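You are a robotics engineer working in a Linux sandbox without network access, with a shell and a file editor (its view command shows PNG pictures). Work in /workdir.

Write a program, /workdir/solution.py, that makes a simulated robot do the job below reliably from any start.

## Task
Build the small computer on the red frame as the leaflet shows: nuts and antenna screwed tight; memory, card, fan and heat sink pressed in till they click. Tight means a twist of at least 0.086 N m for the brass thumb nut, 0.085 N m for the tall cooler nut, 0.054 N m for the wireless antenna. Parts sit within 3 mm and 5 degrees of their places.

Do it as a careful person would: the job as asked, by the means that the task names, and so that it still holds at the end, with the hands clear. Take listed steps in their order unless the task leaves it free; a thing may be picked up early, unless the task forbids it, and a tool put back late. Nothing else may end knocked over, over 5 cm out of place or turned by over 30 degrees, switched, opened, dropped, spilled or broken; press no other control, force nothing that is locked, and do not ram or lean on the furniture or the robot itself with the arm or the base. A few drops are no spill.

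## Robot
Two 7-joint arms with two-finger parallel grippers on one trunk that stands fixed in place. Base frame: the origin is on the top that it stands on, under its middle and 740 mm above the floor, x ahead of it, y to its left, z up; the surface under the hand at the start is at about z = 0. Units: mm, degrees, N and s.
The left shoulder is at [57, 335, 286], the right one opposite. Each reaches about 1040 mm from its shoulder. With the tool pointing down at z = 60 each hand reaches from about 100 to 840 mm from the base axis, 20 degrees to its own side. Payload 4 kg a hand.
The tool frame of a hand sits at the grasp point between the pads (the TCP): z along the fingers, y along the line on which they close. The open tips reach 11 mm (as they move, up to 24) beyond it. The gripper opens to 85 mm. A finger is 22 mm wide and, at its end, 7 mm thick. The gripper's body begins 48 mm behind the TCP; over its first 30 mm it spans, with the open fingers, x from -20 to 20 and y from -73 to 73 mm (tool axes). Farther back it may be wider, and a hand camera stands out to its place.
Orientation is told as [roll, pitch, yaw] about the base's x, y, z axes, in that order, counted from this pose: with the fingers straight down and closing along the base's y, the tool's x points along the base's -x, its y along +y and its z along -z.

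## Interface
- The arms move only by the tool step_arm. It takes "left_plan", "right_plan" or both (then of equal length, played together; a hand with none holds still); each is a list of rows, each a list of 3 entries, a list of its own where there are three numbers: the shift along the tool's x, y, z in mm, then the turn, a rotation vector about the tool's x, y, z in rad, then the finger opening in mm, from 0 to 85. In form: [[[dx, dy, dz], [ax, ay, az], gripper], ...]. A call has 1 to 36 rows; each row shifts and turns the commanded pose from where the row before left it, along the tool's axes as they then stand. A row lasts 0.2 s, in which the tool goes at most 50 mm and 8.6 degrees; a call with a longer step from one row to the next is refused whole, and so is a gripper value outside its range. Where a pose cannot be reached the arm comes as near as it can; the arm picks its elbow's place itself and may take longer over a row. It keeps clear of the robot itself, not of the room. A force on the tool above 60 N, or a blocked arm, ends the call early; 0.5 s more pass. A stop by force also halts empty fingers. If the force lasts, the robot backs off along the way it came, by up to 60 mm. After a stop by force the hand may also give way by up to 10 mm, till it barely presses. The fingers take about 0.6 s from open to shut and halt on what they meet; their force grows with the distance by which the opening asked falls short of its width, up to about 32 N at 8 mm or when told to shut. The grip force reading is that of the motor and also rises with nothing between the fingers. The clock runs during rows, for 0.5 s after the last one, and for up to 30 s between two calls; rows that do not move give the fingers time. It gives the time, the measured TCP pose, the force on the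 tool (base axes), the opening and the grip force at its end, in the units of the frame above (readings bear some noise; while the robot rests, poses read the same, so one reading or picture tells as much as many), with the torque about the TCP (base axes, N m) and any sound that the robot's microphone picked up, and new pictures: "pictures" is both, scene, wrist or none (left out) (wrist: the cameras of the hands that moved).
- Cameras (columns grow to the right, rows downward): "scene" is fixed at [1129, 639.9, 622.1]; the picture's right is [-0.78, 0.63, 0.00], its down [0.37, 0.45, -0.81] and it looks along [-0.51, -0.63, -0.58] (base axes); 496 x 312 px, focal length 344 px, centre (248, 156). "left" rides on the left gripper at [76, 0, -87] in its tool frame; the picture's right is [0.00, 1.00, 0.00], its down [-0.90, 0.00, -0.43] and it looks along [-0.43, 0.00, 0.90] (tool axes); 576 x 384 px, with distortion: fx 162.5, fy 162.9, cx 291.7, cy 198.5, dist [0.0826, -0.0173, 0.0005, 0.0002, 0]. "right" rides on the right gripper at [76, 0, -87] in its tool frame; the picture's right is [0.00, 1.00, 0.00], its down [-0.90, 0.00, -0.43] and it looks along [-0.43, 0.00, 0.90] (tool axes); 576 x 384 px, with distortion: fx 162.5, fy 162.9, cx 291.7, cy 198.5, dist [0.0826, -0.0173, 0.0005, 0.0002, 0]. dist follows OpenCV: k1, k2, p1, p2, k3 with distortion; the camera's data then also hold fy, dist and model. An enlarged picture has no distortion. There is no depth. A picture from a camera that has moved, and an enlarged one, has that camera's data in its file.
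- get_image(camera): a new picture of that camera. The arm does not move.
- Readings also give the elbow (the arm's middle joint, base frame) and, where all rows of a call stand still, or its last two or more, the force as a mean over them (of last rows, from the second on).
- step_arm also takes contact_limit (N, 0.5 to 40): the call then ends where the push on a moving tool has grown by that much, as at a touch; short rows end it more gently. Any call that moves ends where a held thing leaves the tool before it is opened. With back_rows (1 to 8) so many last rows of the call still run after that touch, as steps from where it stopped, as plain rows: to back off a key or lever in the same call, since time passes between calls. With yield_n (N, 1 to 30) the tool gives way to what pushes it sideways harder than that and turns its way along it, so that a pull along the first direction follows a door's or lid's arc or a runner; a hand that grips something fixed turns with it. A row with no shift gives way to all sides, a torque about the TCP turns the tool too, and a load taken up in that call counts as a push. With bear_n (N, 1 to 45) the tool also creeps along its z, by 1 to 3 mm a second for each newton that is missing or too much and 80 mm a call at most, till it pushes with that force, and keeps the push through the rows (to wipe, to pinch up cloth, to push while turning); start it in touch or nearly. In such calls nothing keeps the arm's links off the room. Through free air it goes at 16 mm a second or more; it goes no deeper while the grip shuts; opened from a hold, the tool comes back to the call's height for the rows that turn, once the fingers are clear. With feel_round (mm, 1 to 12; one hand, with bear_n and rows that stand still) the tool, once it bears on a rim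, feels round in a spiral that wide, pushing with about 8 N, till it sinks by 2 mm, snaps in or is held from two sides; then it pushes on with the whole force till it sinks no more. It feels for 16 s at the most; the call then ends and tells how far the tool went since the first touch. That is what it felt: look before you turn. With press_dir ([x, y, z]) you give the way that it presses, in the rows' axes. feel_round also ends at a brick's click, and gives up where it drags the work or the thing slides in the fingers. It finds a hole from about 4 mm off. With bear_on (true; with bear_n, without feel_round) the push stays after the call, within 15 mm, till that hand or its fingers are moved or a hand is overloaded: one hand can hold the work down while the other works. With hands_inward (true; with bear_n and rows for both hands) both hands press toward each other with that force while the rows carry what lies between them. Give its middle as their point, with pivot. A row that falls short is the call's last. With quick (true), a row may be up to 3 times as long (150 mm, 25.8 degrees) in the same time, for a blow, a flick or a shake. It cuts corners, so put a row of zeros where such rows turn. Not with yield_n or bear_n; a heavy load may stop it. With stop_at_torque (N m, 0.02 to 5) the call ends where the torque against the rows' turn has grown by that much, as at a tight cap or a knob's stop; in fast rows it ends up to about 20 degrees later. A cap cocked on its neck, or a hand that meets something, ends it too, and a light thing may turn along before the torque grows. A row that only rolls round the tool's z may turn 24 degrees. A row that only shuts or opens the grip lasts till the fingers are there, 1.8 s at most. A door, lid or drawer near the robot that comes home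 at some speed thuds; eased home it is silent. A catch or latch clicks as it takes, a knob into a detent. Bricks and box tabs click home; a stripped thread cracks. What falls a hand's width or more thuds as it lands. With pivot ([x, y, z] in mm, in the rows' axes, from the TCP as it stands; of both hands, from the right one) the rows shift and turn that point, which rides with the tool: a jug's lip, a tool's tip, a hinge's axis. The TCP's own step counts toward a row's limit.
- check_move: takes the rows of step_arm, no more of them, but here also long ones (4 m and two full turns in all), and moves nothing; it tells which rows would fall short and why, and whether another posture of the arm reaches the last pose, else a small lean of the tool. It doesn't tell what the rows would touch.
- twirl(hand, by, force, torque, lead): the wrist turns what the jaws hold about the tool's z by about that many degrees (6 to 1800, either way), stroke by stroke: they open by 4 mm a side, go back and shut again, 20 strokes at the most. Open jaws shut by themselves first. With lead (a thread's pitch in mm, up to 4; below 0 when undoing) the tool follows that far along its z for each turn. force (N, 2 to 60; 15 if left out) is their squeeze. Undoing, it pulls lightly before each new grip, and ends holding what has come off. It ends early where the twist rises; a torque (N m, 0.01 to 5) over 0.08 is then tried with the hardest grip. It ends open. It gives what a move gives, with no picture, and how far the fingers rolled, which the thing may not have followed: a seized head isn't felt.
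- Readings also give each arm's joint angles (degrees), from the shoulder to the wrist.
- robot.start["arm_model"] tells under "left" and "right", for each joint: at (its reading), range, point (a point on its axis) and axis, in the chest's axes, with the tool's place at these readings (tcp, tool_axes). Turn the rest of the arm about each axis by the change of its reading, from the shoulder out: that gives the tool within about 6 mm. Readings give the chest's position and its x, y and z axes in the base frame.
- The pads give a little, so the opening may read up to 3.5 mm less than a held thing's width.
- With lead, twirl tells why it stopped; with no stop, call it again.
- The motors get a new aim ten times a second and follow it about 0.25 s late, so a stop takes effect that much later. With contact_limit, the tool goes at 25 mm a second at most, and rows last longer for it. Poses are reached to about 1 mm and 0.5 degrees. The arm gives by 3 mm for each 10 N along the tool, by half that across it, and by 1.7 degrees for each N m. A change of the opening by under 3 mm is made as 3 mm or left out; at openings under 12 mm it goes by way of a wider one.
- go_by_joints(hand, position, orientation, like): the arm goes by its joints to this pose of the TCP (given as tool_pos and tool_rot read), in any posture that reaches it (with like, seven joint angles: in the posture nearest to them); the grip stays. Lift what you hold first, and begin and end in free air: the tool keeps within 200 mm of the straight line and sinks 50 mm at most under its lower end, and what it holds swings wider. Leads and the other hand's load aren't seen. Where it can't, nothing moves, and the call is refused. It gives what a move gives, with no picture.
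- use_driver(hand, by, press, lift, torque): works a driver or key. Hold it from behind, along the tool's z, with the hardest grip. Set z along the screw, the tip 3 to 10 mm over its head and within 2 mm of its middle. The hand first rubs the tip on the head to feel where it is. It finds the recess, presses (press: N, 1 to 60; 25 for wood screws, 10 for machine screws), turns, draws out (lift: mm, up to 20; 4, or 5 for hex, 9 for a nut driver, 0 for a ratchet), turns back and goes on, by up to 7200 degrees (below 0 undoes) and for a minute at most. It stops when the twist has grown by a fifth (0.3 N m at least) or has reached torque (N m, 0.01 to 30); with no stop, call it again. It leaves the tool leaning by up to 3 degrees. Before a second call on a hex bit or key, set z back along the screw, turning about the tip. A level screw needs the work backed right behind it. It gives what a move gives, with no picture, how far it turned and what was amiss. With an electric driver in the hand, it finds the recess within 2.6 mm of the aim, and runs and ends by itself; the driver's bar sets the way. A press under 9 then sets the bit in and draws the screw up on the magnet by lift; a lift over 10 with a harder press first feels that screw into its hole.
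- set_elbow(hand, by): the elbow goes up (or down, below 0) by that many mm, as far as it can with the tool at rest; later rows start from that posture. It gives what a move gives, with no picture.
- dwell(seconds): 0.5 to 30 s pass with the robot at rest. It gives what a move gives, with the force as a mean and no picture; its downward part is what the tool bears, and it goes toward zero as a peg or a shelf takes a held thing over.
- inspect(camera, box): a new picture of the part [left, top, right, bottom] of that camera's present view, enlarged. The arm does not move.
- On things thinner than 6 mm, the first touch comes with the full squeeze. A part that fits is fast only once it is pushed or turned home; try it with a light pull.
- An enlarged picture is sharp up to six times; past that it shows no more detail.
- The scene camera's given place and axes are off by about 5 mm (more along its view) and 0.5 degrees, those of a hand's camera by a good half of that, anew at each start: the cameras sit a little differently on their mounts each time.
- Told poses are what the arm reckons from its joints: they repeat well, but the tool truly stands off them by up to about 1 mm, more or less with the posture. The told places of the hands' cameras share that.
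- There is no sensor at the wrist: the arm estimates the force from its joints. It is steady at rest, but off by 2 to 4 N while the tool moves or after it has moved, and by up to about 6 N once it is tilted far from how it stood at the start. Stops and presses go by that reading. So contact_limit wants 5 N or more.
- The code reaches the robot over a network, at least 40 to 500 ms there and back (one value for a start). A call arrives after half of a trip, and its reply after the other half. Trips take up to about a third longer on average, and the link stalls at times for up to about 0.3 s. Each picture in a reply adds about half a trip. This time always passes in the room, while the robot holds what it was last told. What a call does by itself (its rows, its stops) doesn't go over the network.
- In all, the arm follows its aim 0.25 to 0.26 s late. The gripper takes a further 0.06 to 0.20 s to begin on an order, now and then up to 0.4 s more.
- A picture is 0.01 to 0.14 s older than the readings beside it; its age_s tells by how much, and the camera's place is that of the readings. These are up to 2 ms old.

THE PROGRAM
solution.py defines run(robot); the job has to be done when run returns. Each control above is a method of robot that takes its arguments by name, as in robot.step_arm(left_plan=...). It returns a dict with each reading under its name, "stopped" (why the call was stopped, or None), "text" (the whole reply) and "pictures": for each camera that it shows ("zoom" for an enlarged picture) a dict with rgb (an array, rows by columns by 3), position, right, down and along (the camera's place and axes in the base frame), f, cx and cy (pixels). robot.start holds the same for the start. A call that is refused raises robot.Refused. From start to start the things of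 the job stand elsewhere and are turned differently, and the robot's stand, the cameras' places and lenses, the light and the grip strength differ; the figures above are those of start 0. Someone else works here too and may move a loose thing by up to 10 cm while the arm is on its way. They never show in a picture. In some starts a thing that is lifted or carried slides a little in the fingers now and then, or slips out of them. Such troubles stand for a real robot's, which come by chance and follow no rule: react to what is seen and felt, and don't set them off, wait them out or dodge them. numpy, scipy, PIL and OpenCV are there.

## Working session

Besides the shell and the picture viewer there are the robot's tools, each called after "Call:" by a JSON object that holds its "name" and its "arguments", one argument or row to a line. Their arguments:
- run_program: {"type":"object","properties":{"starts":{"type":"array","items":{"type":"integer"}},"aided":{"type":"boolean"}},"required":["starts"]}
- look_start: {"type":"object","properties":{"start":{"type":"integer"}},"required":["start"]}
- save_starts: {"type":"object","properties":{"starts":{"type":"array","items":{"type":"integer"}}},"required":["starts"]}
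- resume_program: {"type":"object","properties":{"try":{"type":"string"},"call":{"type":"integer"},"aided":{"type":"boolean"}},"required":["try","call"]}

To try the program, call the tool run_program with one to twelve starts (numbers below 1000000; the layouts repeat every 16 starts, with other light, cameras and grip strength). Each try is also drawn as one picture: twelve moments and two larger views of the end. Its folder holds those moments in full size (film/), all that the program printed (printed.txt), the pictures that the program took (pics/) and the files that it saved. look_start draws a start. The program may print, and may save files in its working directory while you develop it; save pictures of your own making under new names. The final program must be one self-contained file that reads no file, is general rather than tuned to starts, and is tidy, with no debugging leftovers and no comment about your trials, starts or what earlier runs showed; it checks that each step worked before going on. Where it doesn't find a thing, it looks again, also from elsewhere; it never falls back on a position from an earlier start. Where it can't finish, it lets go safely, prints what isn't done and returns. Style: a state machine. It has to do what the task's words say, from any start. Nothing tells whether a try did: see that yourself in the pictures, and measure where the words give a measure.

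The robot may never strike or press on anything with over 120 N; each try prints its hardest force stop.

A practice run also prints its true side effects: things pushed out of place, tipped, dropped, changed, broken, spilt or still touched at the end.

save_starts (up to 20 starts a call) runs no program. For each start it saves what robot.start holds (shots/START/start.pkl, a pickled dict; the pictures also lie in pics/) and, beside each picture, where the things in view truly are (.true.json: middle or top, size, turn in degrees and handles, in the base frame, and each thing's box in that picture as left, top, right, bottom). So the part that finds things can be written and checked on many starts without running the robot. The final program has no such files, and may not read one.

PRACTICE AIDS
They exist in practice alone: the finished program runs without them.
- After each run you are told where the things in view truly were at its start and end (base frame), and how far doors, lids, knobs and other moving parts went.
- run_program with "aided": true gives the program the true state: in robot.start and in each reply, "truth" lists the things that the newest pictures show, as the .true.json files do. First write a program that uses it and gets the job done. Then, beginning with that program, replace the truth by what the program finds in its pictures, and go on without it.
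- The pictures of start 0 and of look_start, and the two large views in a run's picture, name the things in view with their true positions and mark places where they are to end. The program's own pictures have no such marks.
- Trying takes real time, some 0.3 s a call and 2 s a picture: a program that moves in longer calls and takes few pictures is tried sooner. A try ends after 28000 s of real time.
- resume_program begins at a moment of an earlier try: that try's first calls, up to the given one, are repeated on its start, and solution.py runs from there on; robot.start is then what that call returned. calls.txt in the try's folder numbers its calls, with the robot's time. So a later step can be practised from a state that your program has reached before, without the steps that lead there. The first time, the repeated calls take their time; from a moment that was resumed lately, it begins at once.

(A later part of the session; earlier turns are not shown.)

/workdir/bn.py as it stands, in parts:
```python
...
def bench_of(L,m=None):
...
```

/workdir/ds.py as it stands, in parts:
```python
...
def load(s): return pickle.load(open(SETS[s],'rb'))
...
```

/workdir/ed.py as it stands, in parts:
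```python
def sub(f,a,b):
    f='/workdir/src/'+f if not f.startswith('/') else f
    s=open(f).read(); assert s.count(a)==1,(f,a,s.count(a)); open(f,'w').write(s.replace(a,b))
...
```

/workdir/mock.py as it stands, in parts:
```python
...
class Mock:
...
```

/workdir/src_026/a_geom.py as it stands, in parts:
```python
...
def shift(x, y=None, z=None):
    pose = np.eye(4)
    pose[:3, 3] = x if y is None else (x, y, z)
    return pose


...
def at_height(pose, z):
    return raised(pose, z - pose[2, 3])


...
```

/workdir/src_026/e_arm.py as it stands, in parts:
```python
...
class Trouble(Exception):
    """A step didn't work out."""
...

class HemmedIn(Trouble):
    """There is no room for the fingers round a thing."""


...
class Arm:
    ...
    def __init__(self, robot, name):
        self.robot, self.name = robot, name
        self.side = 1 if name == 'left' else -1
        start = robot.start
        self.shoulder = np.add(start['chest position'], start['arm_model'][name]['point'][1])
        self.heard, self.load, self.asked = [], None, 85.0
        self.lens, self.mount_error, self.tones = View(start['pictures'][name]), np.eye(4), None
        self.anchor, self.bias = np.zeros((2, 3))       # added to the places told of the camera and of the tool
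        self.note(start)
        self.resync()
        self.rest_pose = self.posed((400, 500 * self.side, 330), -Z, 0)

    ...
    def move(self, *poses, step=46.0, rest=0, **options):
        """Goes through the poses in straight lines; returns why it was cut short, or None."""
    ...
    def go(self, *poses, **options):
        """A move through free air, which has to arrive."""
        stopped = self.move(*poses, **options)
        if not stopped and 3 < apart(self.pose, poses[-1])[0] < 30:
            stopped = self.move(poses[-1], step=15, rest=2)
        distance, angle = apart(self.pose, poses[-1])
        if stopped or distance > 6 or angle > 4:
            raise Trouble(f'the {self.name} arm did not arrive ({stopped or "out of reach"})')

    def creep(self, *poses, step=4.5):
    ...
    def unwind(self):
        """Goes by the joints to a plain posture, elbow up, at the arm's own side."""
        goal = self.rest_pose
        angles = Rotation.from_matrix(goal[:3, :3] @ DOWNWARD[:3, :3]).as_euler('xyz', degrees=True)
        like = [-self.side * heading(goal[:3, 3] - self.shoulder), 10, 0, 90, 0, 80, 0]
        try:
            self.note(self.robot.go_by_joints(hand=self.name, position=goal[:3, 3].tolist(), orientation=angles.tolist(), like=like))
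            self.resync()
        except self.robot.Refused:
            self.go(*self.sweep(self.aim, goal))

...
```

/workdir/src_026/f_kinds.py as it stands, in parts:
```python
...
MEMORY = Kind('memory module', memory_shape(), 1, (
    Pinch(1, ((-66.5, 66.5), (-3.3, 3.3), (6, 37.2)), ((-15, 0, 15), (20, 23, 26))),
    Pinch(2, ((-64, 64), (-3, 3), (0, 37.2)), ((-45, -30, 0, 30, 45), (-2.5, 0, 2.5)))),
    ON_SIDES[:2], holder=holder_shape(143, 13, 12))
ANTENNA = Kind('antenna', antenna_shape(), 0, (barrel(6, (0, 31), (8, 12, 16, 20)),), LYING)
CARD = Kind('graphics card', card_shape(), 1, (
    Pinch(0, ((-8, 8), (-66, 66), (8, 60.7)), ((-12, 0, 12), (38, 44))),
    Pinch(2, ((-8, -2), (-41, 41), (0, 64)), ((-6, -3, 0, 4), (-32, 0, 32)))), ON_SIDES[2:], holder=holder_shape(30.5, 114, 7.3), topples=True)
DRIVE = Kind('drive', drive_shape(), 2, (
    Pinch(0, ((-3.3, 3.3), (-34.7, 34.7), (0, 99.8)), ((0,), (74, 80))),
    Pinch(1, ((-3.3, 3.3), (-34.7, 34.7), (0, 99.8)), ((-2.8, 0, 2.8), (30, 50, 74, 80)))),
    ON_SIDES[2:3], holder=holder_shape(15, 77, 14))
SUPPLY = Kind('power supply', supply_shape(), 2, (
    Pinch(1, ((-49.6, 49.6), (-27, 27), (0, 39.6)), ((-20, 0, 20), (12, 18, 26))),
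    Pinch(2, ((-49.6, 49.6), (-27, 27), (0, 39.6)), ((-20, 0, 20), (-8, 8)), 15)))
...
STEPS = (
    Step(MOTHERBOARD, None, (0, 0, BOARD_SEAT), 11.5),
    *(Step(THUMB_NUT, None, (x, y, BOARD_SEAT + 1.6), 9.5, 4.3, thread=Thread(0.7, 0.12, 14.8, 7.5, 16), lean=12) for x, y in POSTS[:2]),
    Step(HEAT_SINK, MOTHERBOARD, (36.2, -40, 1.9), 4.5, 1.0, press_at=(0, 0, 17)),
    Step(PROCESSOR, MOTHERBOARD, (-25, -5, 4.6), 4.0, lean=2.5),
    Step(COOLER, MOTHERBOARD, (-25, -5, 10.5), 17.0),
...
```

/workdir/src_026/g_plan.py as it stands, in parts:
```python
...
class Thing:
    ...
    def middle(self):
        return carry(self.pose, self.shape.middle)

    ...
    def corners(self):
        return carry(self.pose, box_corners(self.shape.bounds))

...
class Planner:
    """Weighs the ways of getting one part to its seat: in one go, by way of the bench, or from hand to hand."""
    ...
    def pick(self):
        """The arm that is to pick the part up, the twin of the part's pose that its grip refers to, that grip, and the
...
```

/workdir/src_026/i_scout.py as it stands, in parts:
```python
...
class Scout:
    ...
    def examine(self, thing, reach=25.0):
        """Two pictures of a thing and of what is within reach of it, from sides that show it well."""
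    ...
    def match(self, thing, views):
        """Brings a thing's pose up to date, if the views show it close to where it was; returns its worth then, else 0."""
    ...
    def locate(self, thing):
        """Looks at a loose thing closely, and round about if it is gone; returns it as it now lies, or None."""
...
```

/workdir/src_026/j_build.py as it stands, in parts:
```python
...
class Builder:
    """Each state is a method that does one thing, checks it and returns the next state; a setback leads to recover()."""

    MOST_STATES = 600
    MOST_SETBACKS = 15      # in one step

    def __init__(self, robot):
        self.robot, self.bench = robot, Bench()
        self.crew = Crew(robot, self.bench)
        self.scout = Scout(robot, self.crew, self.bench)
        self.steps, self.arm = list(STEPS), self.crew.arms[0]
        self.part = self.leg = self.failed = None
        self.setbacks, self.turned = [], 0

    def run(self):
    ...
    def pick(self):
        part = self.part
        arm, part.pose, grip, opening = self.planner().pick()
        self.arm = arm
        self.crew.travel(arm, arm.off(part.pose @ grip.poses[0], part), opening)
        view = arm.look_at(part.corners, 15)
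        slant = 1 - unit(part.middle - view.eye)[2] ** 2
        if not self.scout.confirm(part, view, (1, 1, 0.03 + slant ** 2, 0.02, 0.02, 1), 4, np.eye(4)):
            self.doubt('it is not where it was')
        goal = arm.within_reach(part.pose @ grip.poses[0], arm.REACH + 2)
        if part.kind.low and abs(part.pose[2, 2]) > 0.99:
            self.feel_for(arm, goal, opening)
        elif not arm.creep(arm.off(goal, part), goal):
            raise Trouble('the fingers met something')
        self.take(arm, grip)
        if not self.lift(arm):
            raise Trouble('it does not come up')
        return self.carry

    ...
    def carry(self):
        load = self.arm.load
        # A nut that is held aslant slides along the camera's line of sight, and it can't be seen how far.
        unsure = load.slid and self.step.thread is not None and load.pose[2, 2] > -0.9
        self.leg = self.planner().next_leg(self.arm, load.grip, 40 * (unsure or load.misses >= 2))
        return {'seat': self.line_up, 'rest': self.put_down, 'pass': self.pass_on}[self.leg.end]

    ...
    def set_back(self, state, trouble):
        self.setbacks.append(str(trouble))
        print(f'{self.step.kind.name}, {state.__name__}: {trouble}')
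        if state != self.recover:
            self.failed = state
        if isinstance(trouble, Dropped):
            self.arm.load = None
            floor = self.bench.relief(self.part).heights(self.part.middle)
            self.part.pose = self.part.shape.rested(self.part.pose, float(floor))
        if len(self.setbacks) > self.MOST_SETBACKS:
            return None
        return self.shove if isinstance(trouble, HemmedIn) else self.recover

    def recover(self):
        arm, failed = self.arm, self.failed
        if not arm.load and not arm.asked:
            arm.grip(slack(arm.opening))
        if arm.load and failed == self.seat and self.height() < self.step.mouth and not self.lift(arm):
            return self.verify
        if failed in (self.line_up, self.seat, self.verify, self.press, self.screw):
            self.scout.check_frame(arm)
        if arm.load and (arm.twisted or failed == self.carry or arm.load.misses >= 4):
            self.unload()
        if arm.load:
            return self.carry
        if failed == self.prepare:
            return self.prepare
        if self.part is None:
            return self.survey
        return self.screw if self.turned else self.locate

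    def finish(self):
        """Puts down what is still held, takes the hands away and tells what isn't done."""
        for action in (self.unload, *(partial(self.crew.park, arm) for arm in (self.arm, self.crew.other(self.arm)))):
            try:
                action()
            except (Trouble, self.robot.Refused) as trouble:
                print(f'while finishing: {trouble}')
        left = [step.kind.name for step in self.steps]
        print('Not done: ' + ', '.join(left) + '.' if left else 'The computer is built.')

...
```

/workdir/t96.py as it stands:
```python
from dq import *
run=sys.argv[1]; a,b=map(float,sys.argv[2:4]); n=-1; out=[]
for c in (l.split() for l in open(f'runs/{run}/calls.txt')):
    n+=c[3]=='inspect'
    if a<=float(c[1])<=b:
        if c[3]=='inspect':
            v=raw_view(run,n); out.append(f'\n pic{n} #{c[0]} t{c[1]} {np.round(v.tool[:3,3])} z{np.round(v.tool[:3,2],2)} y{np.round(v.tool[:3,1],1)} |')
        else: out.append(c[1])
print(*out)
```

```bash
cd /workdir && cat src/i_scout.py
```

```text
# --------------------------------------------------------------------------
# Moving over the bench, and keeping what is known of it true.
# --------------------------------------------------------------------------

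class Crew:
    """Both arms. One works at a time, while the other waits at its side."""

    CLEARANCE = 18.0    # over what is known to stand there
    BLIND = 140.0       # height of the TCP while something may stand where it isn't known

    def __init__(self, robot, bench):
        self.bench = bench
        self.arms = Arm(robot, 'left'), Arm(robot, 'right')

    def other(self, arm):
        return self.arms[1 - self.arms.index(arm)]

    def nearest(self, point):
        return min(self.arms, key=lambda arm: np.linalg.norm(point - arm.shoulder))

    def remoteness(self, points):
        """How far points on the bench lie outside the ring in which the nearer arm works with ease."""
        distances = np.min([np.linalg.norm((points - arm.shoulder)[:, :2], axis=1) for arm in self.arms], 0)
        return np.maximum(np.abs(distances - 515) - 175, 0)

    @staticmethod
    def outline(arm, opening):
        """Points on the hand and on what it holds."""
        groups = hand_skin(float(round(max(opening, arm.opening))), float(round(min(opening, arm.opening))))
        if arm.load:
            groups += ((carry(arm.load.pose, skin([arm.load.part.shape.bounds], 12)), 6.0),)
        return groups

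    def clear_over(self, arm, pose):
        """The pose, raised as far as the open hand needs."""
        room = self.bench.relief().headroom(pose[None], self.outline(arm, 85), 6)[0]
        height = max(pose[2, 3] + max(self.CLEARANCE - room, 0), 0 if self.bench.complete else self.BLIND)
        return arm.within_reach(at_height(pose, height))

    def cross(self, arm, goal, opening=None):
        """Rises as far as is needed, crosses, and comes straight down on the goal."""
        opening = arm.asked if opening is None else opening
        relief, groups = self.bench.relief(*(hand.load.part for hand in self.arms if hand.load)), self.outline(arm, arm.opening if arm.load else opening)
        clearance = self.CLEARANCE + (0.25 * arm.load.part.shape.radius if arm.load else 0)
        for height in np.arange(90 if self.bench.complete else self.BLIND, 480, 20):
            start, end = (arm.within_reach(at_height(pose, height)) if pose[2, 3] < height else pose for pose in (arm.aim, goal))
            path = arm.sweep(start, end)
            if relief.headroom(np.array([start, *path]), groups, 22).min() > clearance:
                break
        if arm.load and apart(arm.aim, start)[0] > 5:
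            arm.go(start, step=30)
        arm.go(start, opening, *path, goal, step=32 if arm.load else 46, rest=1)

    def park(self, arm):
        if apart(arm.pose, arm.rest_pose)[0] > 30:
            self.cross(arm, arm.rest_pose)

    def travel(self, arm, goal, opening=None):
        self.park(self.other(arm))
        self.cross(arm, goal, opening)


class Scout:
    """Finds things with the hands' cameras."""

    FAINT, SURE = 0.3, 0.6          # likeness, from afar
    BORNE_OUT, PLAIN = 0.22, 0.36   # worth, from close by
    STILL_THERE = -0.12             # worth, in a single picture that may show little of a thing

    def __init__(self, robot, crew, bench):
        self.robot, self.crew, self.bench = robot, crew, bench
        self.calibrated, self.misfits, self.rounds = [], 0, 0

    # -- the bench as a whole

    def find_frame(self):
        pictures = self.robot.start['pictures']
        frame = spot_frame([View(pictures['scene'])] + [View(pictures[arm.name]) for arm in self.crew.arms])
        for arm, y in itertools.product(self.crew.arms, (250, 0)):
            if frame is None:
                self.crew.travel(arm, arm.within_reach(arm.posed((600, y * arm.side, 330), -Z, 0)), 85)
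                frame = spot_frame([arm.look([30, 0, 546, 344])])
        if frame is None:
            raise Trouble('the red frame is nowhere to be seen')
        self.bench.frame = Thing(FRAME, frame)

    def calibrate(self, arm):
        frame, views = self.bench.frame, []
        way = (frame.middle - arm.shoulder) * (1, 1, 0)
        middle = (frame.middle - unit(way) * max(np.linalg.norm(way) - 640, 0)) * (1, 1, 0)
        for roll, height, aside, back in ((90, 210, 30, 0), (0, 170, 0, 40), (-80, 140, -10, 10), (140, 150, -50, 50)):
            position = middle + aside * arm.side * np.cross(Z, unit(way)) - back * unit(way) + (height + 10 * self.misfits) * Z
            self.crew.travel(arm, arm.within_reach(arm.posed(position, -Z, (roll - 10 * self.misfits) * arm.side), 715), 85)
            views.append(arm.look_at(frame.corners))
        pad_view = arm.look_at(carry(arm.pose, pads_shape(arm.opening).points), 5)
        starts = scattered(frame.pose, FRAME, (0,), (0,), (0,) if self.calibrated else (0, 180))
        error, pose, support = max((calibrate(start, views, pad_view) for start in starts), key=lambda result: result[2])
        if support < 0.7 - 0.04 * self.misfits:
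            self.misfits += 1
            raise Trouble(f'the {arm.name} camera does not show the frame as expected')
        # Both arms are made to agree on where the frame is, and that it stands on the table.
        if not self.calibrated:
            frame.pose = shift(*pose[:2, 3], 0) @ turn(Z, heading(pose[:3, 0]))
        arm.anchor = arm.bias = frame.middle - carry(pose, FRAME.middle)
        arm.mount_error, arm.tones = error, tone_curves(views)
        self.calibrated.append(arm)

    def overview(self, arm):
        """Pictures of the arm's side of the bench, from other places each time."""
        views = []
        for station in range(5):
            ahead = (-70, -170, -20, -120)[self.rounds % 4] + 65 * (-1) ** (station + self.rounds)
            camera = shift(self.bench.frame.middle * (1, 1, 0) + (ahead, arm.side * (30 + 100 * station + 37 * (self.rounds % 3)), 220))
            pose = arm.within_reach(camera @ turn(Z, 90 * arm.side) @ DOWNWARD @ shift(-55, 0, 0), 715)
            self.crew.travel(arm, self.crew.clear_over(arm, pose), 85)
            views += [arm.look(box) for box in ((90, 60, 330, 220), (254, 60, 494, 220))] + [arm.look((70, 0, 514, 296))]
        return views

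    def find_fixtures(self, views):
        mat, share = find_mat(self.bench.frame.pose, views)
        if share < 0.1:
            raise Trouble('the mat cannot be made out')
        leaflet, score = find_leaflet(mat, views)
        self.bench.mat, self.bench.clearings = Thing(MAT, mat), find_clearings(mat, views)
        if score > self.FAINT:
            self.bench.fixtures.append(Thing(LEAFLET, leaflet))

    def survey(self):
        views = []
        for arm in self.crew.arms:
            if arm not in self.calibrated:
                self.calibrate(arm)
            views += self.overview(arm)
        if not self.bench.mat:
            self.find_fixtures(views[2::3])
        del views[2::3]
        self.search(views)

    def search(self, views):
        """Searches the views for all the parts that are missing."""
        bench, margin = self.bench, 110 + 60 * min(self.rounds, 3)
        region = np.transpose([bench.mat.corners.min(0) - (margin, margin - 80, 0), bench.mat.corners.max(0) + margin - 80])[:2]
        doubtful = {kind: [] for kind in KINDS}
        for kind in KINDS:
            wanted = bench.missing(kind)
            found = self.candidates(kind, views, region, self.rounds > 0) if wanted else []
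            sure = np.inf if self.rounds else max([self.SURE] + [score + 0.06 for _, score in found[wanted:]])
            for pose, score in found:
                (self.add if score > sure else doubtful[kind].append)(Thing(kind.shape, pose, kind))
            if kind is PROCESSOR and not self.rounds:
                self.find_empty_holder(CARD, views, region)
        self.rounds += 1
        for kind, things in doubtful.items():
            for thing in itertools.islice(self.sift(itertools.filterfalse(self.taken, things)), bench.missing(kind)):
                self.add(thing)

    def sift(self, things):
        """Looks closely at things that may be there. Yields each that plainly is, and at last those that seem to be."""
        worths = {}
        for thing in things:
            worth = self.match(thing, self.examine(thing))
            if worth > self.PLAIN and not self.taken(thing):
                yield thing
            elif worth:
                worths[thing] = worth
        yield from itertools.filterfalse(self.taken, sorted(worths, key=worths.get, reverse=True))

    def taken(self, thing):
        """Whether something else is known to be where this thing seems to be."""
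        return any(within(inverse(a.pose)[None], b.core, a.shape.solids, -0.5)[0] for other in self.bench.things(thing)
                   if other.shape is not thing.kind.holder for a, b in ((thing, other), (other, thing)))

    def add(self, thing):
        self.bench.loose.append(thing)
        if thing.kind.holder and thing.pose[2, 2] > 0.96:
            thing.pose = thing.shape.levelled(thing.pose)
            thing.holder = Thing(thing.kind.holder, thing.pose)
            self.bench.fixtures.append(thing.holder)

    def find_empty_holder(self, kind, views, region):
        poses, scores = sweep_views(Likeness(kind.holder, views, self.bench.hiding()), (UPRIGHT,), region, (MAT_TOP,), 2)
        if len(poses) and scores[0] > self.SURE:
            self.bench.fixtures.append(Thing(kind.holder, kind.holder.rested(kind.holder.levelled(poses[0]), MAT_TOP)))

    def candidates(self, kind, views, region, anyhow, *without):
        """The likeliest places of a kind, with their scores: as it stands at the start, or anyhow and on anything."""
        others = self.bench.hiding(*without)
        searches = [(Likeness(kind.shape, views, others), region, kind.levels + (MAT_TOP / 2,) * (anyhow and min(kind.levels) > MAT_TOP))]
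        for level, corners in self.perches(kind) if anyhow else ():
            part = np.clip(np.transpose([corners.min(0), corners.max(0)])[:2], region[:, :1], region[:, 1:])
            if np.ptp(part, axis=1).all():
                searches.append((Likeness(kind.shape, views, others, over=level + 10, ground='any'), part, (level,)))
        stances = kind.stances if anyhow else (UPRIGHT, *(stance for stance in kind.rests if kind.topples and abs(stance[2, 2]) < 0.1))
        lists = []
        for likeness, part, levels in searches:
            poses, scores = sweep_views(likeness, stances, part, levels, kind.turns or 360)
            lists.append(unlike(kind.shape, zip(poses[scores > self.FAINT], scores)))
        # The scores of one search say little about those of another, so the searches take turns; that of the bench has two.
        turns = itertools.zip_longest(lists[0][::2], *lists[1:], lists[0][1::2])
        return unlike(kind.shape, filter(None, itertools.chain(*turns)))[:12]

    def perches(self, kind):
        """The levels over the bench on which a fallen part may lie, each with the corners of what bears it there."""
        frame = self.bench.frame
        bays = carry(frame.pose, box_corners(np.array([(15, 90, 0), (110, 205, 0)])))
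        tops = [thing.corners for thing in self.bench.things() if thing.kind in (SUPPLY, COOLER, FAN) and kind.shape.radius < 1.3 * thing.shape.radius]
        return [(PLATE_TOP, frame.corners), (BOARD_SEAT + 2, frame.corners), (BAY_TOP, frame.corners if kind.shape.radius > 25 else bays),
                *((corners[:, 2].max(), corners) for corners in tops)]

    # -- single things

    def examine(self, thing, reach=25.0):
        """Two pictures of a thing and of what is within reach of it, from sides that show it well."""
        arm, rolls = self.crew.nearest(thing.middle), np.arange(-120, 121, 40)
        height = thing.corners[:, 2].max() + 35 + 0.6 * (thing.shape.radius + reach)
        poses = [arm.within_reach(arm.posed((*thing.middle[:2], height), -Z, roll) @ shift(-10, 0, 0)) for roll in rolls]
        hidden = np.array([self.hidden(thing, carry(tool, arm.MOUNT[:3, 3])) for tool in poses])
        views = []
        for _ in range(2):
            best = np.argmin(hidden + np.abs(rolls - arm.roll) / 1000)
            hidden[np.abs(rolls - rolls[best]) < 70] += 1
            self.crew.travel(arm, self.crew.clear_over(arm, poses[best]), 85)
            views.append(arm.look_at(thing.corners, reach))
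        return views

    def tracer(self, thing, views):
        foot, frame = thing.shape.heights(thing.pose)[0], self.bench.frame
        on_frame = frame and within(inverse(frame.pose)[None], thing.middle[None] * (1, 1, 0) + 10 * Z, FRAME.solids[:1], 10)[0]
        return Tracer(thing.shape, views, thing.middle, self.bench.hiding(thing, thing.holder), 30, foot + 4,
                      'any' if on_frame or foot > 10 else 'ground')

    def match(self, thing, views):
        """Brings a thing's pose up to date, if the views show it close to where it was; returns its worth then, else 0."""
        shape, kind, starts = thing.shape, thing.kind, []
        ways = np.array([turn(Z, yaw) @ over for over in (UPRIGHT, UPSIDE_DOWN) for yaw in range(0, 360 // (kind.turns or 360), 90)])
        if shape.radius < 25:
            starts = [shift(thing.middle) @ turn(Z, yaw) @ stance @ shift(-shape.middle) for yaw in range(0, 360, 20) for stance in kind.stances]
        pose, worth = settle(self.tracer(thing, views), thing.pose, ways, starts, 0.04 if kind.topples or thing.pose[2, 2] < 0.8 else 0.12)
        if worth < self.BORNE_OUT:
            return 0
        others, fine = self.bench.hiding(thing), (0.8, 0.6, 0.5)
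        pose = fit(shape, pose, views, shape.step, others, fine)[0]
        if np.abs(carry(pose, shape.landmarks) - carry(shape.levelled(pose), shape.landmarks)).max() < min(0.4 + shape.radius / 50, 1.2):
            pose = fit(shape, shape.levelled(pose), views, shape.step * (1, 1, 1, 0.01, 0.01, 1), others, fine)[0]
        floor = Relief([self.bench.mat]).heights(carry(pose, shape.corners)).min()
        pose = raised(pose, max(floor - 0.8 - shape.heights(pose)[0], 0))
        if thing.holder and not thing.examined and pose[2, 2] > 0.99:
            thing.holder.pose = pose
        thing.pose, thing.examined = pose, True
        return worth

    def check_neighbours(self, part):
        """Looks closely at the tall things beside a part, which the hand has to pass."""
        for thing in self.bench.loose:
            distance = np.linalg.norm((carry(thing.pose, thing.shape.points) - part.middle)[:, :2], axis=1).min()
            if not thing.examined and distance < 75 and thing.corners[:, 2].max() > part.middle[2] + 35:
                self.match(thing, self.examine(thing))

    def locate(self, thing):
        """Looks at a loose thing closely, and round about if it is gone; returns it as it now lies, or None."""
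        if self.match(thing, self.examine(thing)):
            return thing
        views = self.examine(thing, 125)
        self.bench.loose.remove(thing)
        found = self.candidates(thing.kind, views, thing.middle[:2, None] + (-125, 125), True, thing.holder)
        thing = next(self.sift(replace(thing, pose=pose, examined=True) for pose, _ in found), None)
        self.bench.loose += [thing] * bool(thing)
        return thing

    def hidden(self, thing, eye):
        """The share of a thing that others hide from this place."""
        points = thing.middle + 0.8 * (thing.corners - thing.middle)
        return np.any([piercing(pose, shape.solids, points, eye) for shape, pose in self.bench.hiding(thing, thing.holder)], 0).mean()

    def confirm(self, thing, view, freedom, most, axes):
        """Corrects a thing's pose by so much at most, for the hand that took the picture; tells whether it is still there.

        The freedom tells how readily it shifts along the axes and turns about them.
        """
        hidden = self.hidden(thing, view.eye)
        if hidden > 0.6:
            return True
        shape, tracer = thing.shape, self.tracer(thing, [view])
        sigma = shape.step * freedom
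        trials = axes @ round_about(shape, inverse(axes) @ thing.pose[None], 30 * most, 8 * sigma)
        trials = tracer.pulled(trials, 2 * sigma, (3, 2, 1.4, 1, 0.6), axes)
        moved = np.linalg.norm(carry(trials, shape.landmarks) - carry(thing.pose, shape.landmarks), axis=2).max(1)
        worths = tracer.worth(trials) - 0.04 * np.minimum(moved, 5)
        if worths.max() < self.STILL_THERE or moved[worths.argmax()] > most:
            return hidden > 0.3
        thing.pose = fit(shape, trials[worths.argmax()], [view], sigma, self.bench.hiding(thing), (0.8, 0.6, 0.5), axes)[0]
        return True

    # -- what is in a hand, and where it goes

    def follow(self, load, view):
        """Notes how the held part has slid in the fingers since its first picture. It is likeliest to slide down, or not at
        all, and hardly turns unless it has met something."""
        shape, before = load.part.shape, view.tool @ load.pose
        if load.marks is None:
            load.marks = marks_on(shape, before, view, self.bench.hiding(load.part))
            return
        tracker = Tracker(shape, view, carry(before, shape.middle), load.marks)
        across, pads = view.tool[:3, 1], carry(view.tool, (tip_reach(load.grip.widths[0]) - 8) * Z)
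        pads = axes_pose(pads, across, across[2] * across - Z + 0.2 * view.tool[:3, 2])
        slides = itertools.product((-6, -3, 0, 3, 6), np.arange(-6, 13, 1.5), shape.step[4] * np.arange(-9, 10, 3))
        trials = pads @ np.array([shift(x, 0, z) @ turn(Y, angle) for x, z, angle in slides]) @ inverse(pads) @ before
        trials = tracker.pulled(trials, shape.step * (0.1, 0.05, 1, 0.01, 0.5, 0.01), (1.6, 1.2, 0.8, 0.6, 0.4), pads)
        slides = np.abs([gap(np.eye(4), move) for move in inverse(pads) @ trials @ inverse(before) @ pads]) / shape.step
        doubts = slides @ (0.06, 0, 0.01, 0, 0.03 if load.misses else 0.07, 0) + 0.06 * np.minimum(np.linalg.norm(slides, axis=1), 2)
        worths = tracker.evidence(trials) - doubts
        if worths.max() > 0:
            load.pose = inverse(view.tool) @ trials[worths.argmax()]
        load.part.pose = view.tool @ load.pose

    def align(self, views, point, host):
        """Brings the pose of the frame, with all that is on it, up to date near a point; tells whether the views bear it out."""
        bench, near = self.bench, np.arange(-5, 5.1, 0.5)
        bases = [bench.frame, *bench.mounted[:1]]
        steps = np.array(list(itertools.product(near, near, (0,), (0,), (0,), (-1.2, -0.6, 0, 0.6, 1.2))), float)
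        changes, worths = jolted(np.tile(np.eye(4), (len(steps), 1, 1)), steps, point), 0
        for view in views:
            marks = np.hstack([visible_edges(thing.shape, thing.pose, view, bench.hiding(thing)) @ thing.pose[:3, :3].T
                               + [[thing.pose[:3, 3]], [0 * Z]] for thing in bases])
            tracker = Tracker(FRAME, view, point, np.float32(marks[:, ::1 + marks.shape[1] // 500]))
            worths += np.concatenate([tracker.evidence(part) for part in np.array_split(changes, 8)]) / len(views)
        best = np.argmax(worths - 0.015 * np.linalg.norm(steps, axis=1))

        def change(x):
            return nudged(shift(point), x) @ shift(-point) @ changes[best]

        sightings = [Sighting(thing.shape, view, lambda x, thing=thing, view=view: (change(x) @ thing.pose, view.pose), bench.hiding(thing))
                     for thing in bases for view in views]
        x, support = adjust(sightings, (0.7, 0.7, 0.4, 0.002, 0.002, 0.2), (0.9, 0.7, 0.5))
        if support < 0.45:
            return False
        bench.move_frame(change(x))
        if host not in bases:
            host.pose = fit(host.shape, host.pose, views, (0.5, 0.5, 0.02, 0.002, 0.002, 0.7), bench.hiding(host), (1, 0.7, 0.5))[0]
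        return True

    def check_frame(self, arm):
        """Looks at the whole frame, and searches for it if it has been moved."""
        frame, near = self.bench.frame, range(-110, 111, 10)
        self.crew.travel(arm, arm.within_reach(arm.posed(frame.middle + (-30, 0, 210), -Z, 90 * arm.side), 715))
        views = [arm.look_at(frame.corners, 70)]
        if not self.align(views, frame.middle, frame):
            poses = scattered(frame.pose, FRAME, near, near, range(-20, 21, 5))
            self.bench.move_frame(likeliest(Likeness(FRAME, views), poses, (6, 6, 0, 0, 0, 2), 7)[0] @ inverse(frame.pose))
            if not self.align(views, frame.middle, frame):
                raise Trouble('the frame cannot be made out')
```

View /workdir/runs/026_start141/film.png

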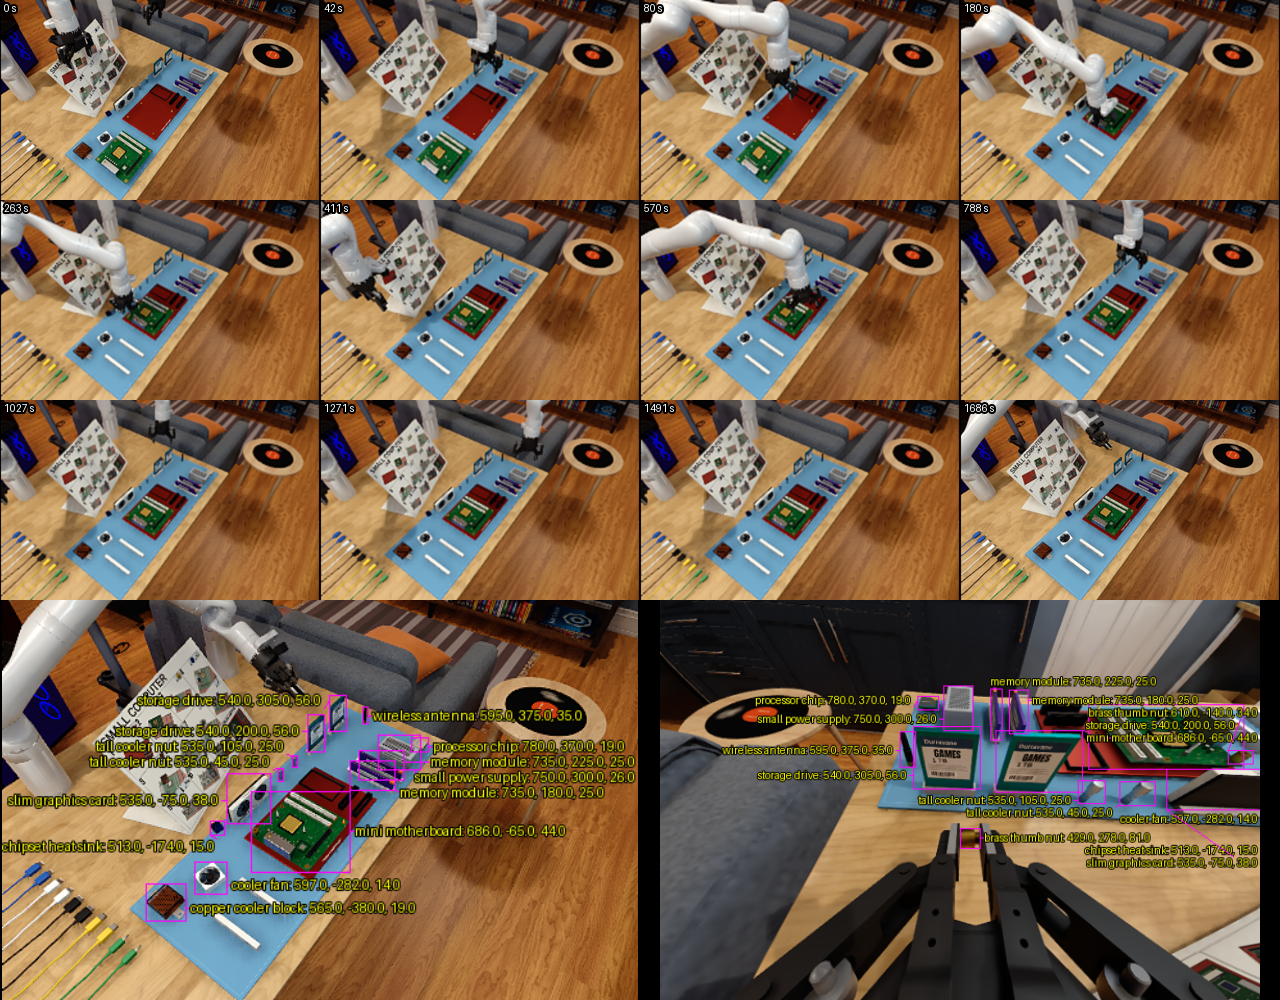

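```bash
cd /workdir && python3 - <<'E'
from ed import *
sub('e_arm.py',"""        self.heard, self.load, self.asked = [], None, 85.0
""","""        self.heard, self.load, self.asked = [], None, 85.0
        self.shortfalls = 0                             # moves that were out of reach since it last took a plain posture
""")
sub('e_arm.py',"""        if stopped or distance > 6 or angle > 4:
""","""        if stopped or distance > 6 or angle > 4:
            self.shortfalls += not stopped
""")
sub('e_arm.py',"""        goal = self.rest_pose
""","""        goal, self.shortfalls = self.rest_pose, 0
""")
sub('e_arm.py','''class HemmedIn(Trouble):''','''class Obstructed(Trouble):
    """The fingers touched something on their way to a thing."""

    def __init__(self):
        super().__init__('the fingers met something')


class HemmedIn(Trouble):''')
p='src/j_build.py'; s=open(p).read(); s=s.replace("raise Trouble('the fingers met something')","raise Obstructed"); open(p,'w').write(s)
f='j_build.py'
sub(f,"MOST_SETBACKS = 15 ","MOST_SETBACKS = 20 ")
sub(f,"""        if len(self.setbacks) > self.MOST_SETBACKS:
            return None
""","""        if len(self.setbacks) > self.MOST_SETBACKS:
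            return None
        self.obstructed = isinstance(trouble, Obstructed)
""")
sub(f,"self.setbacks, self.turned = [], 0\n","self.setbacks, self.turned, self.obstructed = [], 0, False\n")
sub(f,"""        if failed in (self.line_up,""","""        self.untangle()
        if self.obstructed and failed in (self.pick, self.shove):
            self.scout.relocate_neighbours(self.part)
        if failed in (self.line_up,""")
sub(f,"""    def finish(self):""",'''    def untangle(self):
        """An arm that keeps falling short rises as far as it can and takes a plain posture again."""
        for arm in self.crew.arms:
            if arm.shortfalls >= 2:
                arm.move(at_height(arm.aim, max(arm.aim[2, 3], 260)), step=20)
                arm.unwind()
                if arm.load:
                    arm.load.misses += 2

    def finish(self):''')
sub(f,"for action in (self.unload, *(","for action in (self.untangle, self.unload, *(")
sub('i_scout.py','''    def check_neighbours(self, part):
        """Looks closely at the tall things beside a part, which the hand has to pass."""
        for thing in self.bench.loose:
            distance = np.linalg.norm((carry(thing.pose, thing.shape.points) - part.middle)[:, :2], axis=1).min()
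            if not thing.examined and distance < 75 and thing.corners[:, 2].max() > part.middle[2] + 35:
                self.match(thing, self.examine(thing))
''','''    def neighbours(self, part, reach):
        return [thing for thing in self.bench.loose if thing is not part
                and np.linalg.norm((carry(thing.pose, thing.shape.points) - part.middle)[:, :2], axis=1).min() < reach]

    def check_neighbours(self, part):
        """Looks closely at the tall things beside a part, which the hand has to pass."""
        for thing in self.neighbours(part, 75):
            if not thing.examined and thing.corners[:, 2].max() > part.middle[2] + 35:
                self.match(thing, self.examine(thing))

    def relocate_neighbours(self, part):
        """Looks again at all that is near a part, since one of these things may have been moved."""
        for thing in self.neighbours(part, 130):
            self.locate(thing)
''')
E
./build.sh; cat > t100.py <<'E'
from bn import *
m=Mock(5); B=Builder(m); _,b,_,_=bench_of(5); B.bench.__dict__.update(b.__dict__); b=B.bench
mem=max((t for t in b.loose if t.kind is MEMORY),key=lambda t:t.middle[1]); psu=[t for t in b.loose if t.kind is SUPPLY][0]
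b.loose=[t for t in b.loose if t is mem or t.kind in (SUPPLY,DRIVE,CARD,ANTENNA)]
print(mem.middle,psu.middle,np.ptp(psu.corners,axis=0),[t.kind.name for t in B.scout.neighbours(mem,130)])
for y in (300,270):
    psu.pose=shift(0,y-psu.middle[1],0)@psu.pose
    try:
        arm,pose,grip,op=Planner(b,B.crew,mem,STEPS[10]).pick(); print(y,arm.name,np.round(pose@grip.poses[0],2)[:3],op)
    except Trouble as t: print(y,type(t),t)
E
OMP_NUM_THREADS=1 timeout 25 python3 -u t100.py; sed -n '/    def pick/,/    def next_leg/p' src/g_plan.py | head -70
```

```text
[737.47 223.03  24.8 ] [749.18 299.95  25.8 ] [99.25 53.3  39.6 ] ['power supply']
    def pick(self):
        """The arm that is to pick the part up, the twin of the part's pose that its grip refers to, that grip, and the
        fingers' opening. Where the part is hemmed in, they open less and may brush what is next to it. Where no grip
        leads on to the seat, any will do to get the part out into the open."""
        leeways = range(self.kind.low, 4)
        for leeway, legs in (*itertools.product(leeways, range(1, self.MOST_LEGS + 1)), *itertools.product(leeways, (0,))):
            cost, arm, twin, grip = self.pickup(self.part.pose, legs, self.bench.relief(self.part, leeway=leeway))
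            if self.bearable(cost, legs):
                return arm, twin, grip, max(grip.openings[0] - 2 * leeway, slack(grip.widths[0], 4))
        raise HemmedIn('there is no way to take hold of it')

    def next_leg(self, arm, grip, doubt=0.0):
    def pickup(self, pose, legs, relief):
        """The best way of picking the part up from this pose: its cost, the arm, the pose's twin and the grip."""
        twins, ways = self.kind.twins(pose), []
        for arm in self.crew.arms:
            costs = tilts(twins, self.grips) + self.holding(arm, legs) + 0.7 * (arm is not self.crew.nearest(pose[:3, 3]))
            table = strain(relief, arm, twins, self.grips, 16, costs, 200, 7 * self.kind.low)
            twin, grip = np.unravel_index(table.argmin(), table.shape)
            ways.append((table.min(), arm, twins[twin], self.grips[grip]))
        return min(ways, key=lambda way: way[0])

    def holding(self, arm, legs):
        """The cost of getting to the seat in at most so many legs from each of the part's grips."""
        if (arm, legs) not in self.memo:
            if legs <= 1:
                costs = self.grips.costs + (self.at_seat(arm, self.grips).min(0) if legs else 0)
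            else:
                costs = np.minimum(self.holding(arm, legs - 1), self.by_rest(self.grips, legs).min(0) + self.grips.costs)
                if self.passable:
                    twins = self.kind.twins(self.part.pose)
                    givers = self.shortlist(strain(self.relief, arm, twins, self.grips, 16, tilts(twins, self.grips) + self.grips.costs).min(0))
                    passed = self.by_pass(arm, self.grips[givers], legs)[0].min(1, initial=np.inf)
                    costs[givers] = np.minimum(costs[givers], passed + self.grips.costs[givers])
            self.memo[arm, legs] = costs
        return self.memo[arm, legs]

    # -- straight to the seat

    @cached_property
    def seats(self):
        """Where the part is let go: a nut on its thread, and a low part with the finger tips on the floor beside it."""
        return self.kind.twins(raised(self.bench.seat(self.step), self.step.rest if self.step.thread else 2.8 * self.kind.low))

    def at_seat(self, arm, grips, short=0.0):
        costs = tilts(self.seats, grips, 51 if self.step.thread else 36)
        if self.step.press_at:
            costs += np.linalg.norm((carry(grips.poses, (0, 0, 20)) - self.step.press_at)[:, :2], axis=1) / 12
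        return strain(self.relief, arm, raised(self.seats, short), grips, self.step.mouth + 6, costs)

    # -- by way of the bench

    def grounded(self, grips):
        """The cost of each grip on the part when it rests on open ground, for each way in which it can."""
        if grips is not self.grips or 'grounded' not in self.memo:
            twins = [self.kind.twins(self.kind.shape.rested(stance, 0), 2) for stance in self.kind.rests]
            costs = np.array([strain(Relief([]), None, poses, grips, 0, tilts(poses, grips, most_slant=8)).min(0) for poses in twins])
            if grips is not self.grips:
                return costs
            self.memo['grounded'] = costs
        return self.memo['grounded']

    def by_rest(self, grips, legs):
        if legs == 1:
            return np.full((1, len(grips)), np.inf)
        again = np.min([(self.grounded(self.grips) + self.holding(arm, legs - 1)).min(1) for arm in self.crew.arms], 0)
        return self.grounded(grips) + again[:, None] + self.DETOUR

    def spots(self):
        """A few open places where the part could be put down, each with its cost."""
Traceback (most recent call last):
  File "/workdir/t100.py", line 9, in <module>
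    arm,pose,grip,op=Planner(b,B.crew,mem,STEPS[10]).pick(); print(y,arm.name,np.round(pose@grip.poses[0],2)[:3],op)
                     ~~~~~~~~~~~~~~~~~~~~~~~~~~~~~~~~~~~~^^
  File "/workdir/src/g_plan.py", line 171, in pick
    cost, arm, twin, grip = self.pickup(self.part.pose, legs, self.bench.relief(self.part, leeway=leeway))
                            ~~~~~~~~~~~^^^^^^^^^^^^^^^^^^^^^^^^^^^^^^^^^^^^^^^^^^^^^^^^^^^^^^^^^^^^^^^^^^^
  File "/workdir/src/g_plan.py", line 196, in pickup
    costs = tilts(twins, self.grips) + self.holding(arm, legs) + 0.7 * (arm is not self.crew.nearest(pose[:3, 3]))
                                       ~~~~~~~~~~~~^^^^^^^^^^^
  File "/workdir/src/g_plan.py", line 206, in holding
    costs = self.grips.costs + (self.at_seat(arm, self.grips).min(0) if legs else 0)
                                ~~~~~~~~~~~~^^^^^^^^^^^^^^^^^
  File "/workdir/src/g_plan.py", line 225, in at_seat
    costs = tilts(self.seats, grips, 51 if self.step.thread else 36)
                  ^^^^^^^^^^
    val = self.func(instance)
  File "/workdir/src/g_plan.py", line 222, in seats
    return self.kind.twins(raised(self.bench.seat(self.step), self.step.rest if self.step.thread else 2.8 * self.kind.low))
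                                  ~~~~~~~~~~~~~~~^^^^^^^^^^^
  File "/workdir/src/g_plan.py", line 50, in seat
    host = self.host(step).pose
           ~~~~~~~~~^^^^^^
  File "/workdir/src/g_plan.py", line 47, in host
    return next(thing for thing in [self.frame, *self.mounted] if thing.kind is step.host)
StopIteration
```

```bash
cd /workdir && sed -i 's/^b.loose=\[t for t in b.loose if t is mem/bd=[t for t in b.loose if t.kind is MOTHERBOARD][0]; bd.pose=b.seat(STEPS[0]); b.mounted.append(bd)\n&/' t100.py && sed -i 's/for y in (300,270):/for y in (300,270,262):/' t100.py && OMP_NUM_THREADS=1 timeout 25 python3 -u t100.py; OMP_NUM_THREADS=1 python3 t96.py 026_start133 1330 1375 | cut -c1-150 | tail -8;  grep -n "^MEMORY" -A5 src/f_kinds.py; sed -n '/    def shove/,/    def settled/p' src/g_plan.py
```

```text
[737.47 223.03  24.8 ] [749.18 299.95  25.8 ] [99.25 53.3  39.6 ] ['power supply']
300 left [[  1.     0.     0.   737.42]
 [  0.    -1.     0.   223.03]
 [  0.    -0.    -1.    54.53]] 14.6
270 left [[  1.     0.     0.   737.42]
 [  0.    -1.     0.   223.03]
 [  0.    -0.    -1.    57.53]] 14.6
262 <class 'ds.HemmedIn'> there is no way to take hold of it
 pic145 #469 t1340.8 [736. 224.  77.] z[ 0. -0. -1.] y[ 0. -1.  0.] | 1343.0 1344.6 1346.6 
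 pic146 #473 t1346.7 [725. 226. 134.] z[ 0. -0. -1.] y[-0.2 -1.   0. ] | 1350.1 
 pic147 #475 t1350.2 [734. 234. 135.] z[ 0. -0. -1.] y[-1. -0. -0.] | 1355.0 
 pic148 #477 t1355.1 [735. 224.  77.] z[-0. -0. -1.] y[-0. -1.  0.] | 1357.5 1359.2 1360.7 
 pic149 #481 t1360.9 [725. 226. 135.] z[-0.   -0.01 -1.  ] y[-0.2 -1.   0. ] | 1364.3 
 pic150 #483 t1364.4 [734. 234. 135.] z[ 0. -0. -1.] y[-1. -0. -0.] | 1369.0 
 pic151 #485 t1369.2 [736. 225.  76.] z[-0. -0. -1.] y[ 0. -1.  0.] | 1371.5 1373.0 1374.6 
 pic152 #489 t1374.7 [724. 226. 134.] z[ 0.  0. -1.] y[-0.2 -1.  -0. ] |
132:MEMORY = Kind('memory module', memory_shape(), 1, (
133-    Pinch(1, ((-66.5, 66.5), (-3.3, 3.3), (6, 37.2)), ((-15, 0, 15), (20, 23, 26))),
134-    Pinch(2, ((-64, 64), (-3, 3), (0, 37.2)), ((-45, -30, 0, 30, 45), (-2.5, 0, 2.5)))),
135-    ON_SIDES[:2], holder=holder_shape(143, 13, 12))
136-ANTENNA = Kind('antenna', antenna_shape(), 0, (barrel(6, (0, 31), (8, 12, 16, 20)),), LYING)
137-CARD = Kind('graphics card', card_shape(), 1, (
    def shove(self, arm):
        """The poses between which the shut fingers push the part to where it can be taken hold of. Where it would meet
        something whichever way it goes, a short push may still shake it free."""
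        part, relief, best = self.part, self.bench.relief(self.part, leeway=2), (np.inf, None)
        points = carry(part.pose, skin(part.shape.solids, 4))
        sides = part.pose[:2, :3] * np.ptp(part.shape.bounds, axis=0)
        longest = heading(sides[:, np.linalg.norm(sides, axis=0).argmax()])
        for angle in range(0, 360, 15):
            way = carry(turn(Z, longest + angle), X)
            steps = np.arange(0, 181, 5)[:, None] * way
            stuck = (relief.heights(points + steps[:, None]) - points[:, 2] > 2.5).sum(1)
            caught = np.maximum.accumulate(stuck - np.minimum.accumulate(stuck))
            overhangs, remoteness = self.bench.overhang(part.middle + steps), self.crew.remoteness(part.middle + steps)
            in_vain = sum(way @ other > 0.9 and np.linalg.norm(place - part.middle) < 20 for place, other in part.pushes)
            toll = part.shape.radius / 15 * (angle % 90 > 0) + 20 * in_vain
            for count in range(4, max((caught <= 2).sum(), 7), 2):
                cost = toll + count / 4 + (10 + 100 * caught[count] / len(points)) * (caught[count] > 2)
                pushes = cost < best[0] and overhangs[count] <= overhangs[0] and self.pushing(arm, points, steps[:count + 1])
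                if not pushes:
                    break
                # The higher the finger tips have to stay, the likelier they pass over the part.
                cost += max(carry(pushes[0], tip_reach(0) * Z)[2] - points[:, 2].min() - 2, 0) + remoteness[count] / 10
                cost += min(self.pickup(self.settled(shift(steps[count - 2]) @ part.pose), 0, self.relief)[0], 30 - count / 2)
                best = min(best, (cost, pushes), key=lambda way: way[0])
        if best[1] is None:
            raise Trouble('it cannot be pushed into the open')
        return best[1]

    def settled(self, pose):
```

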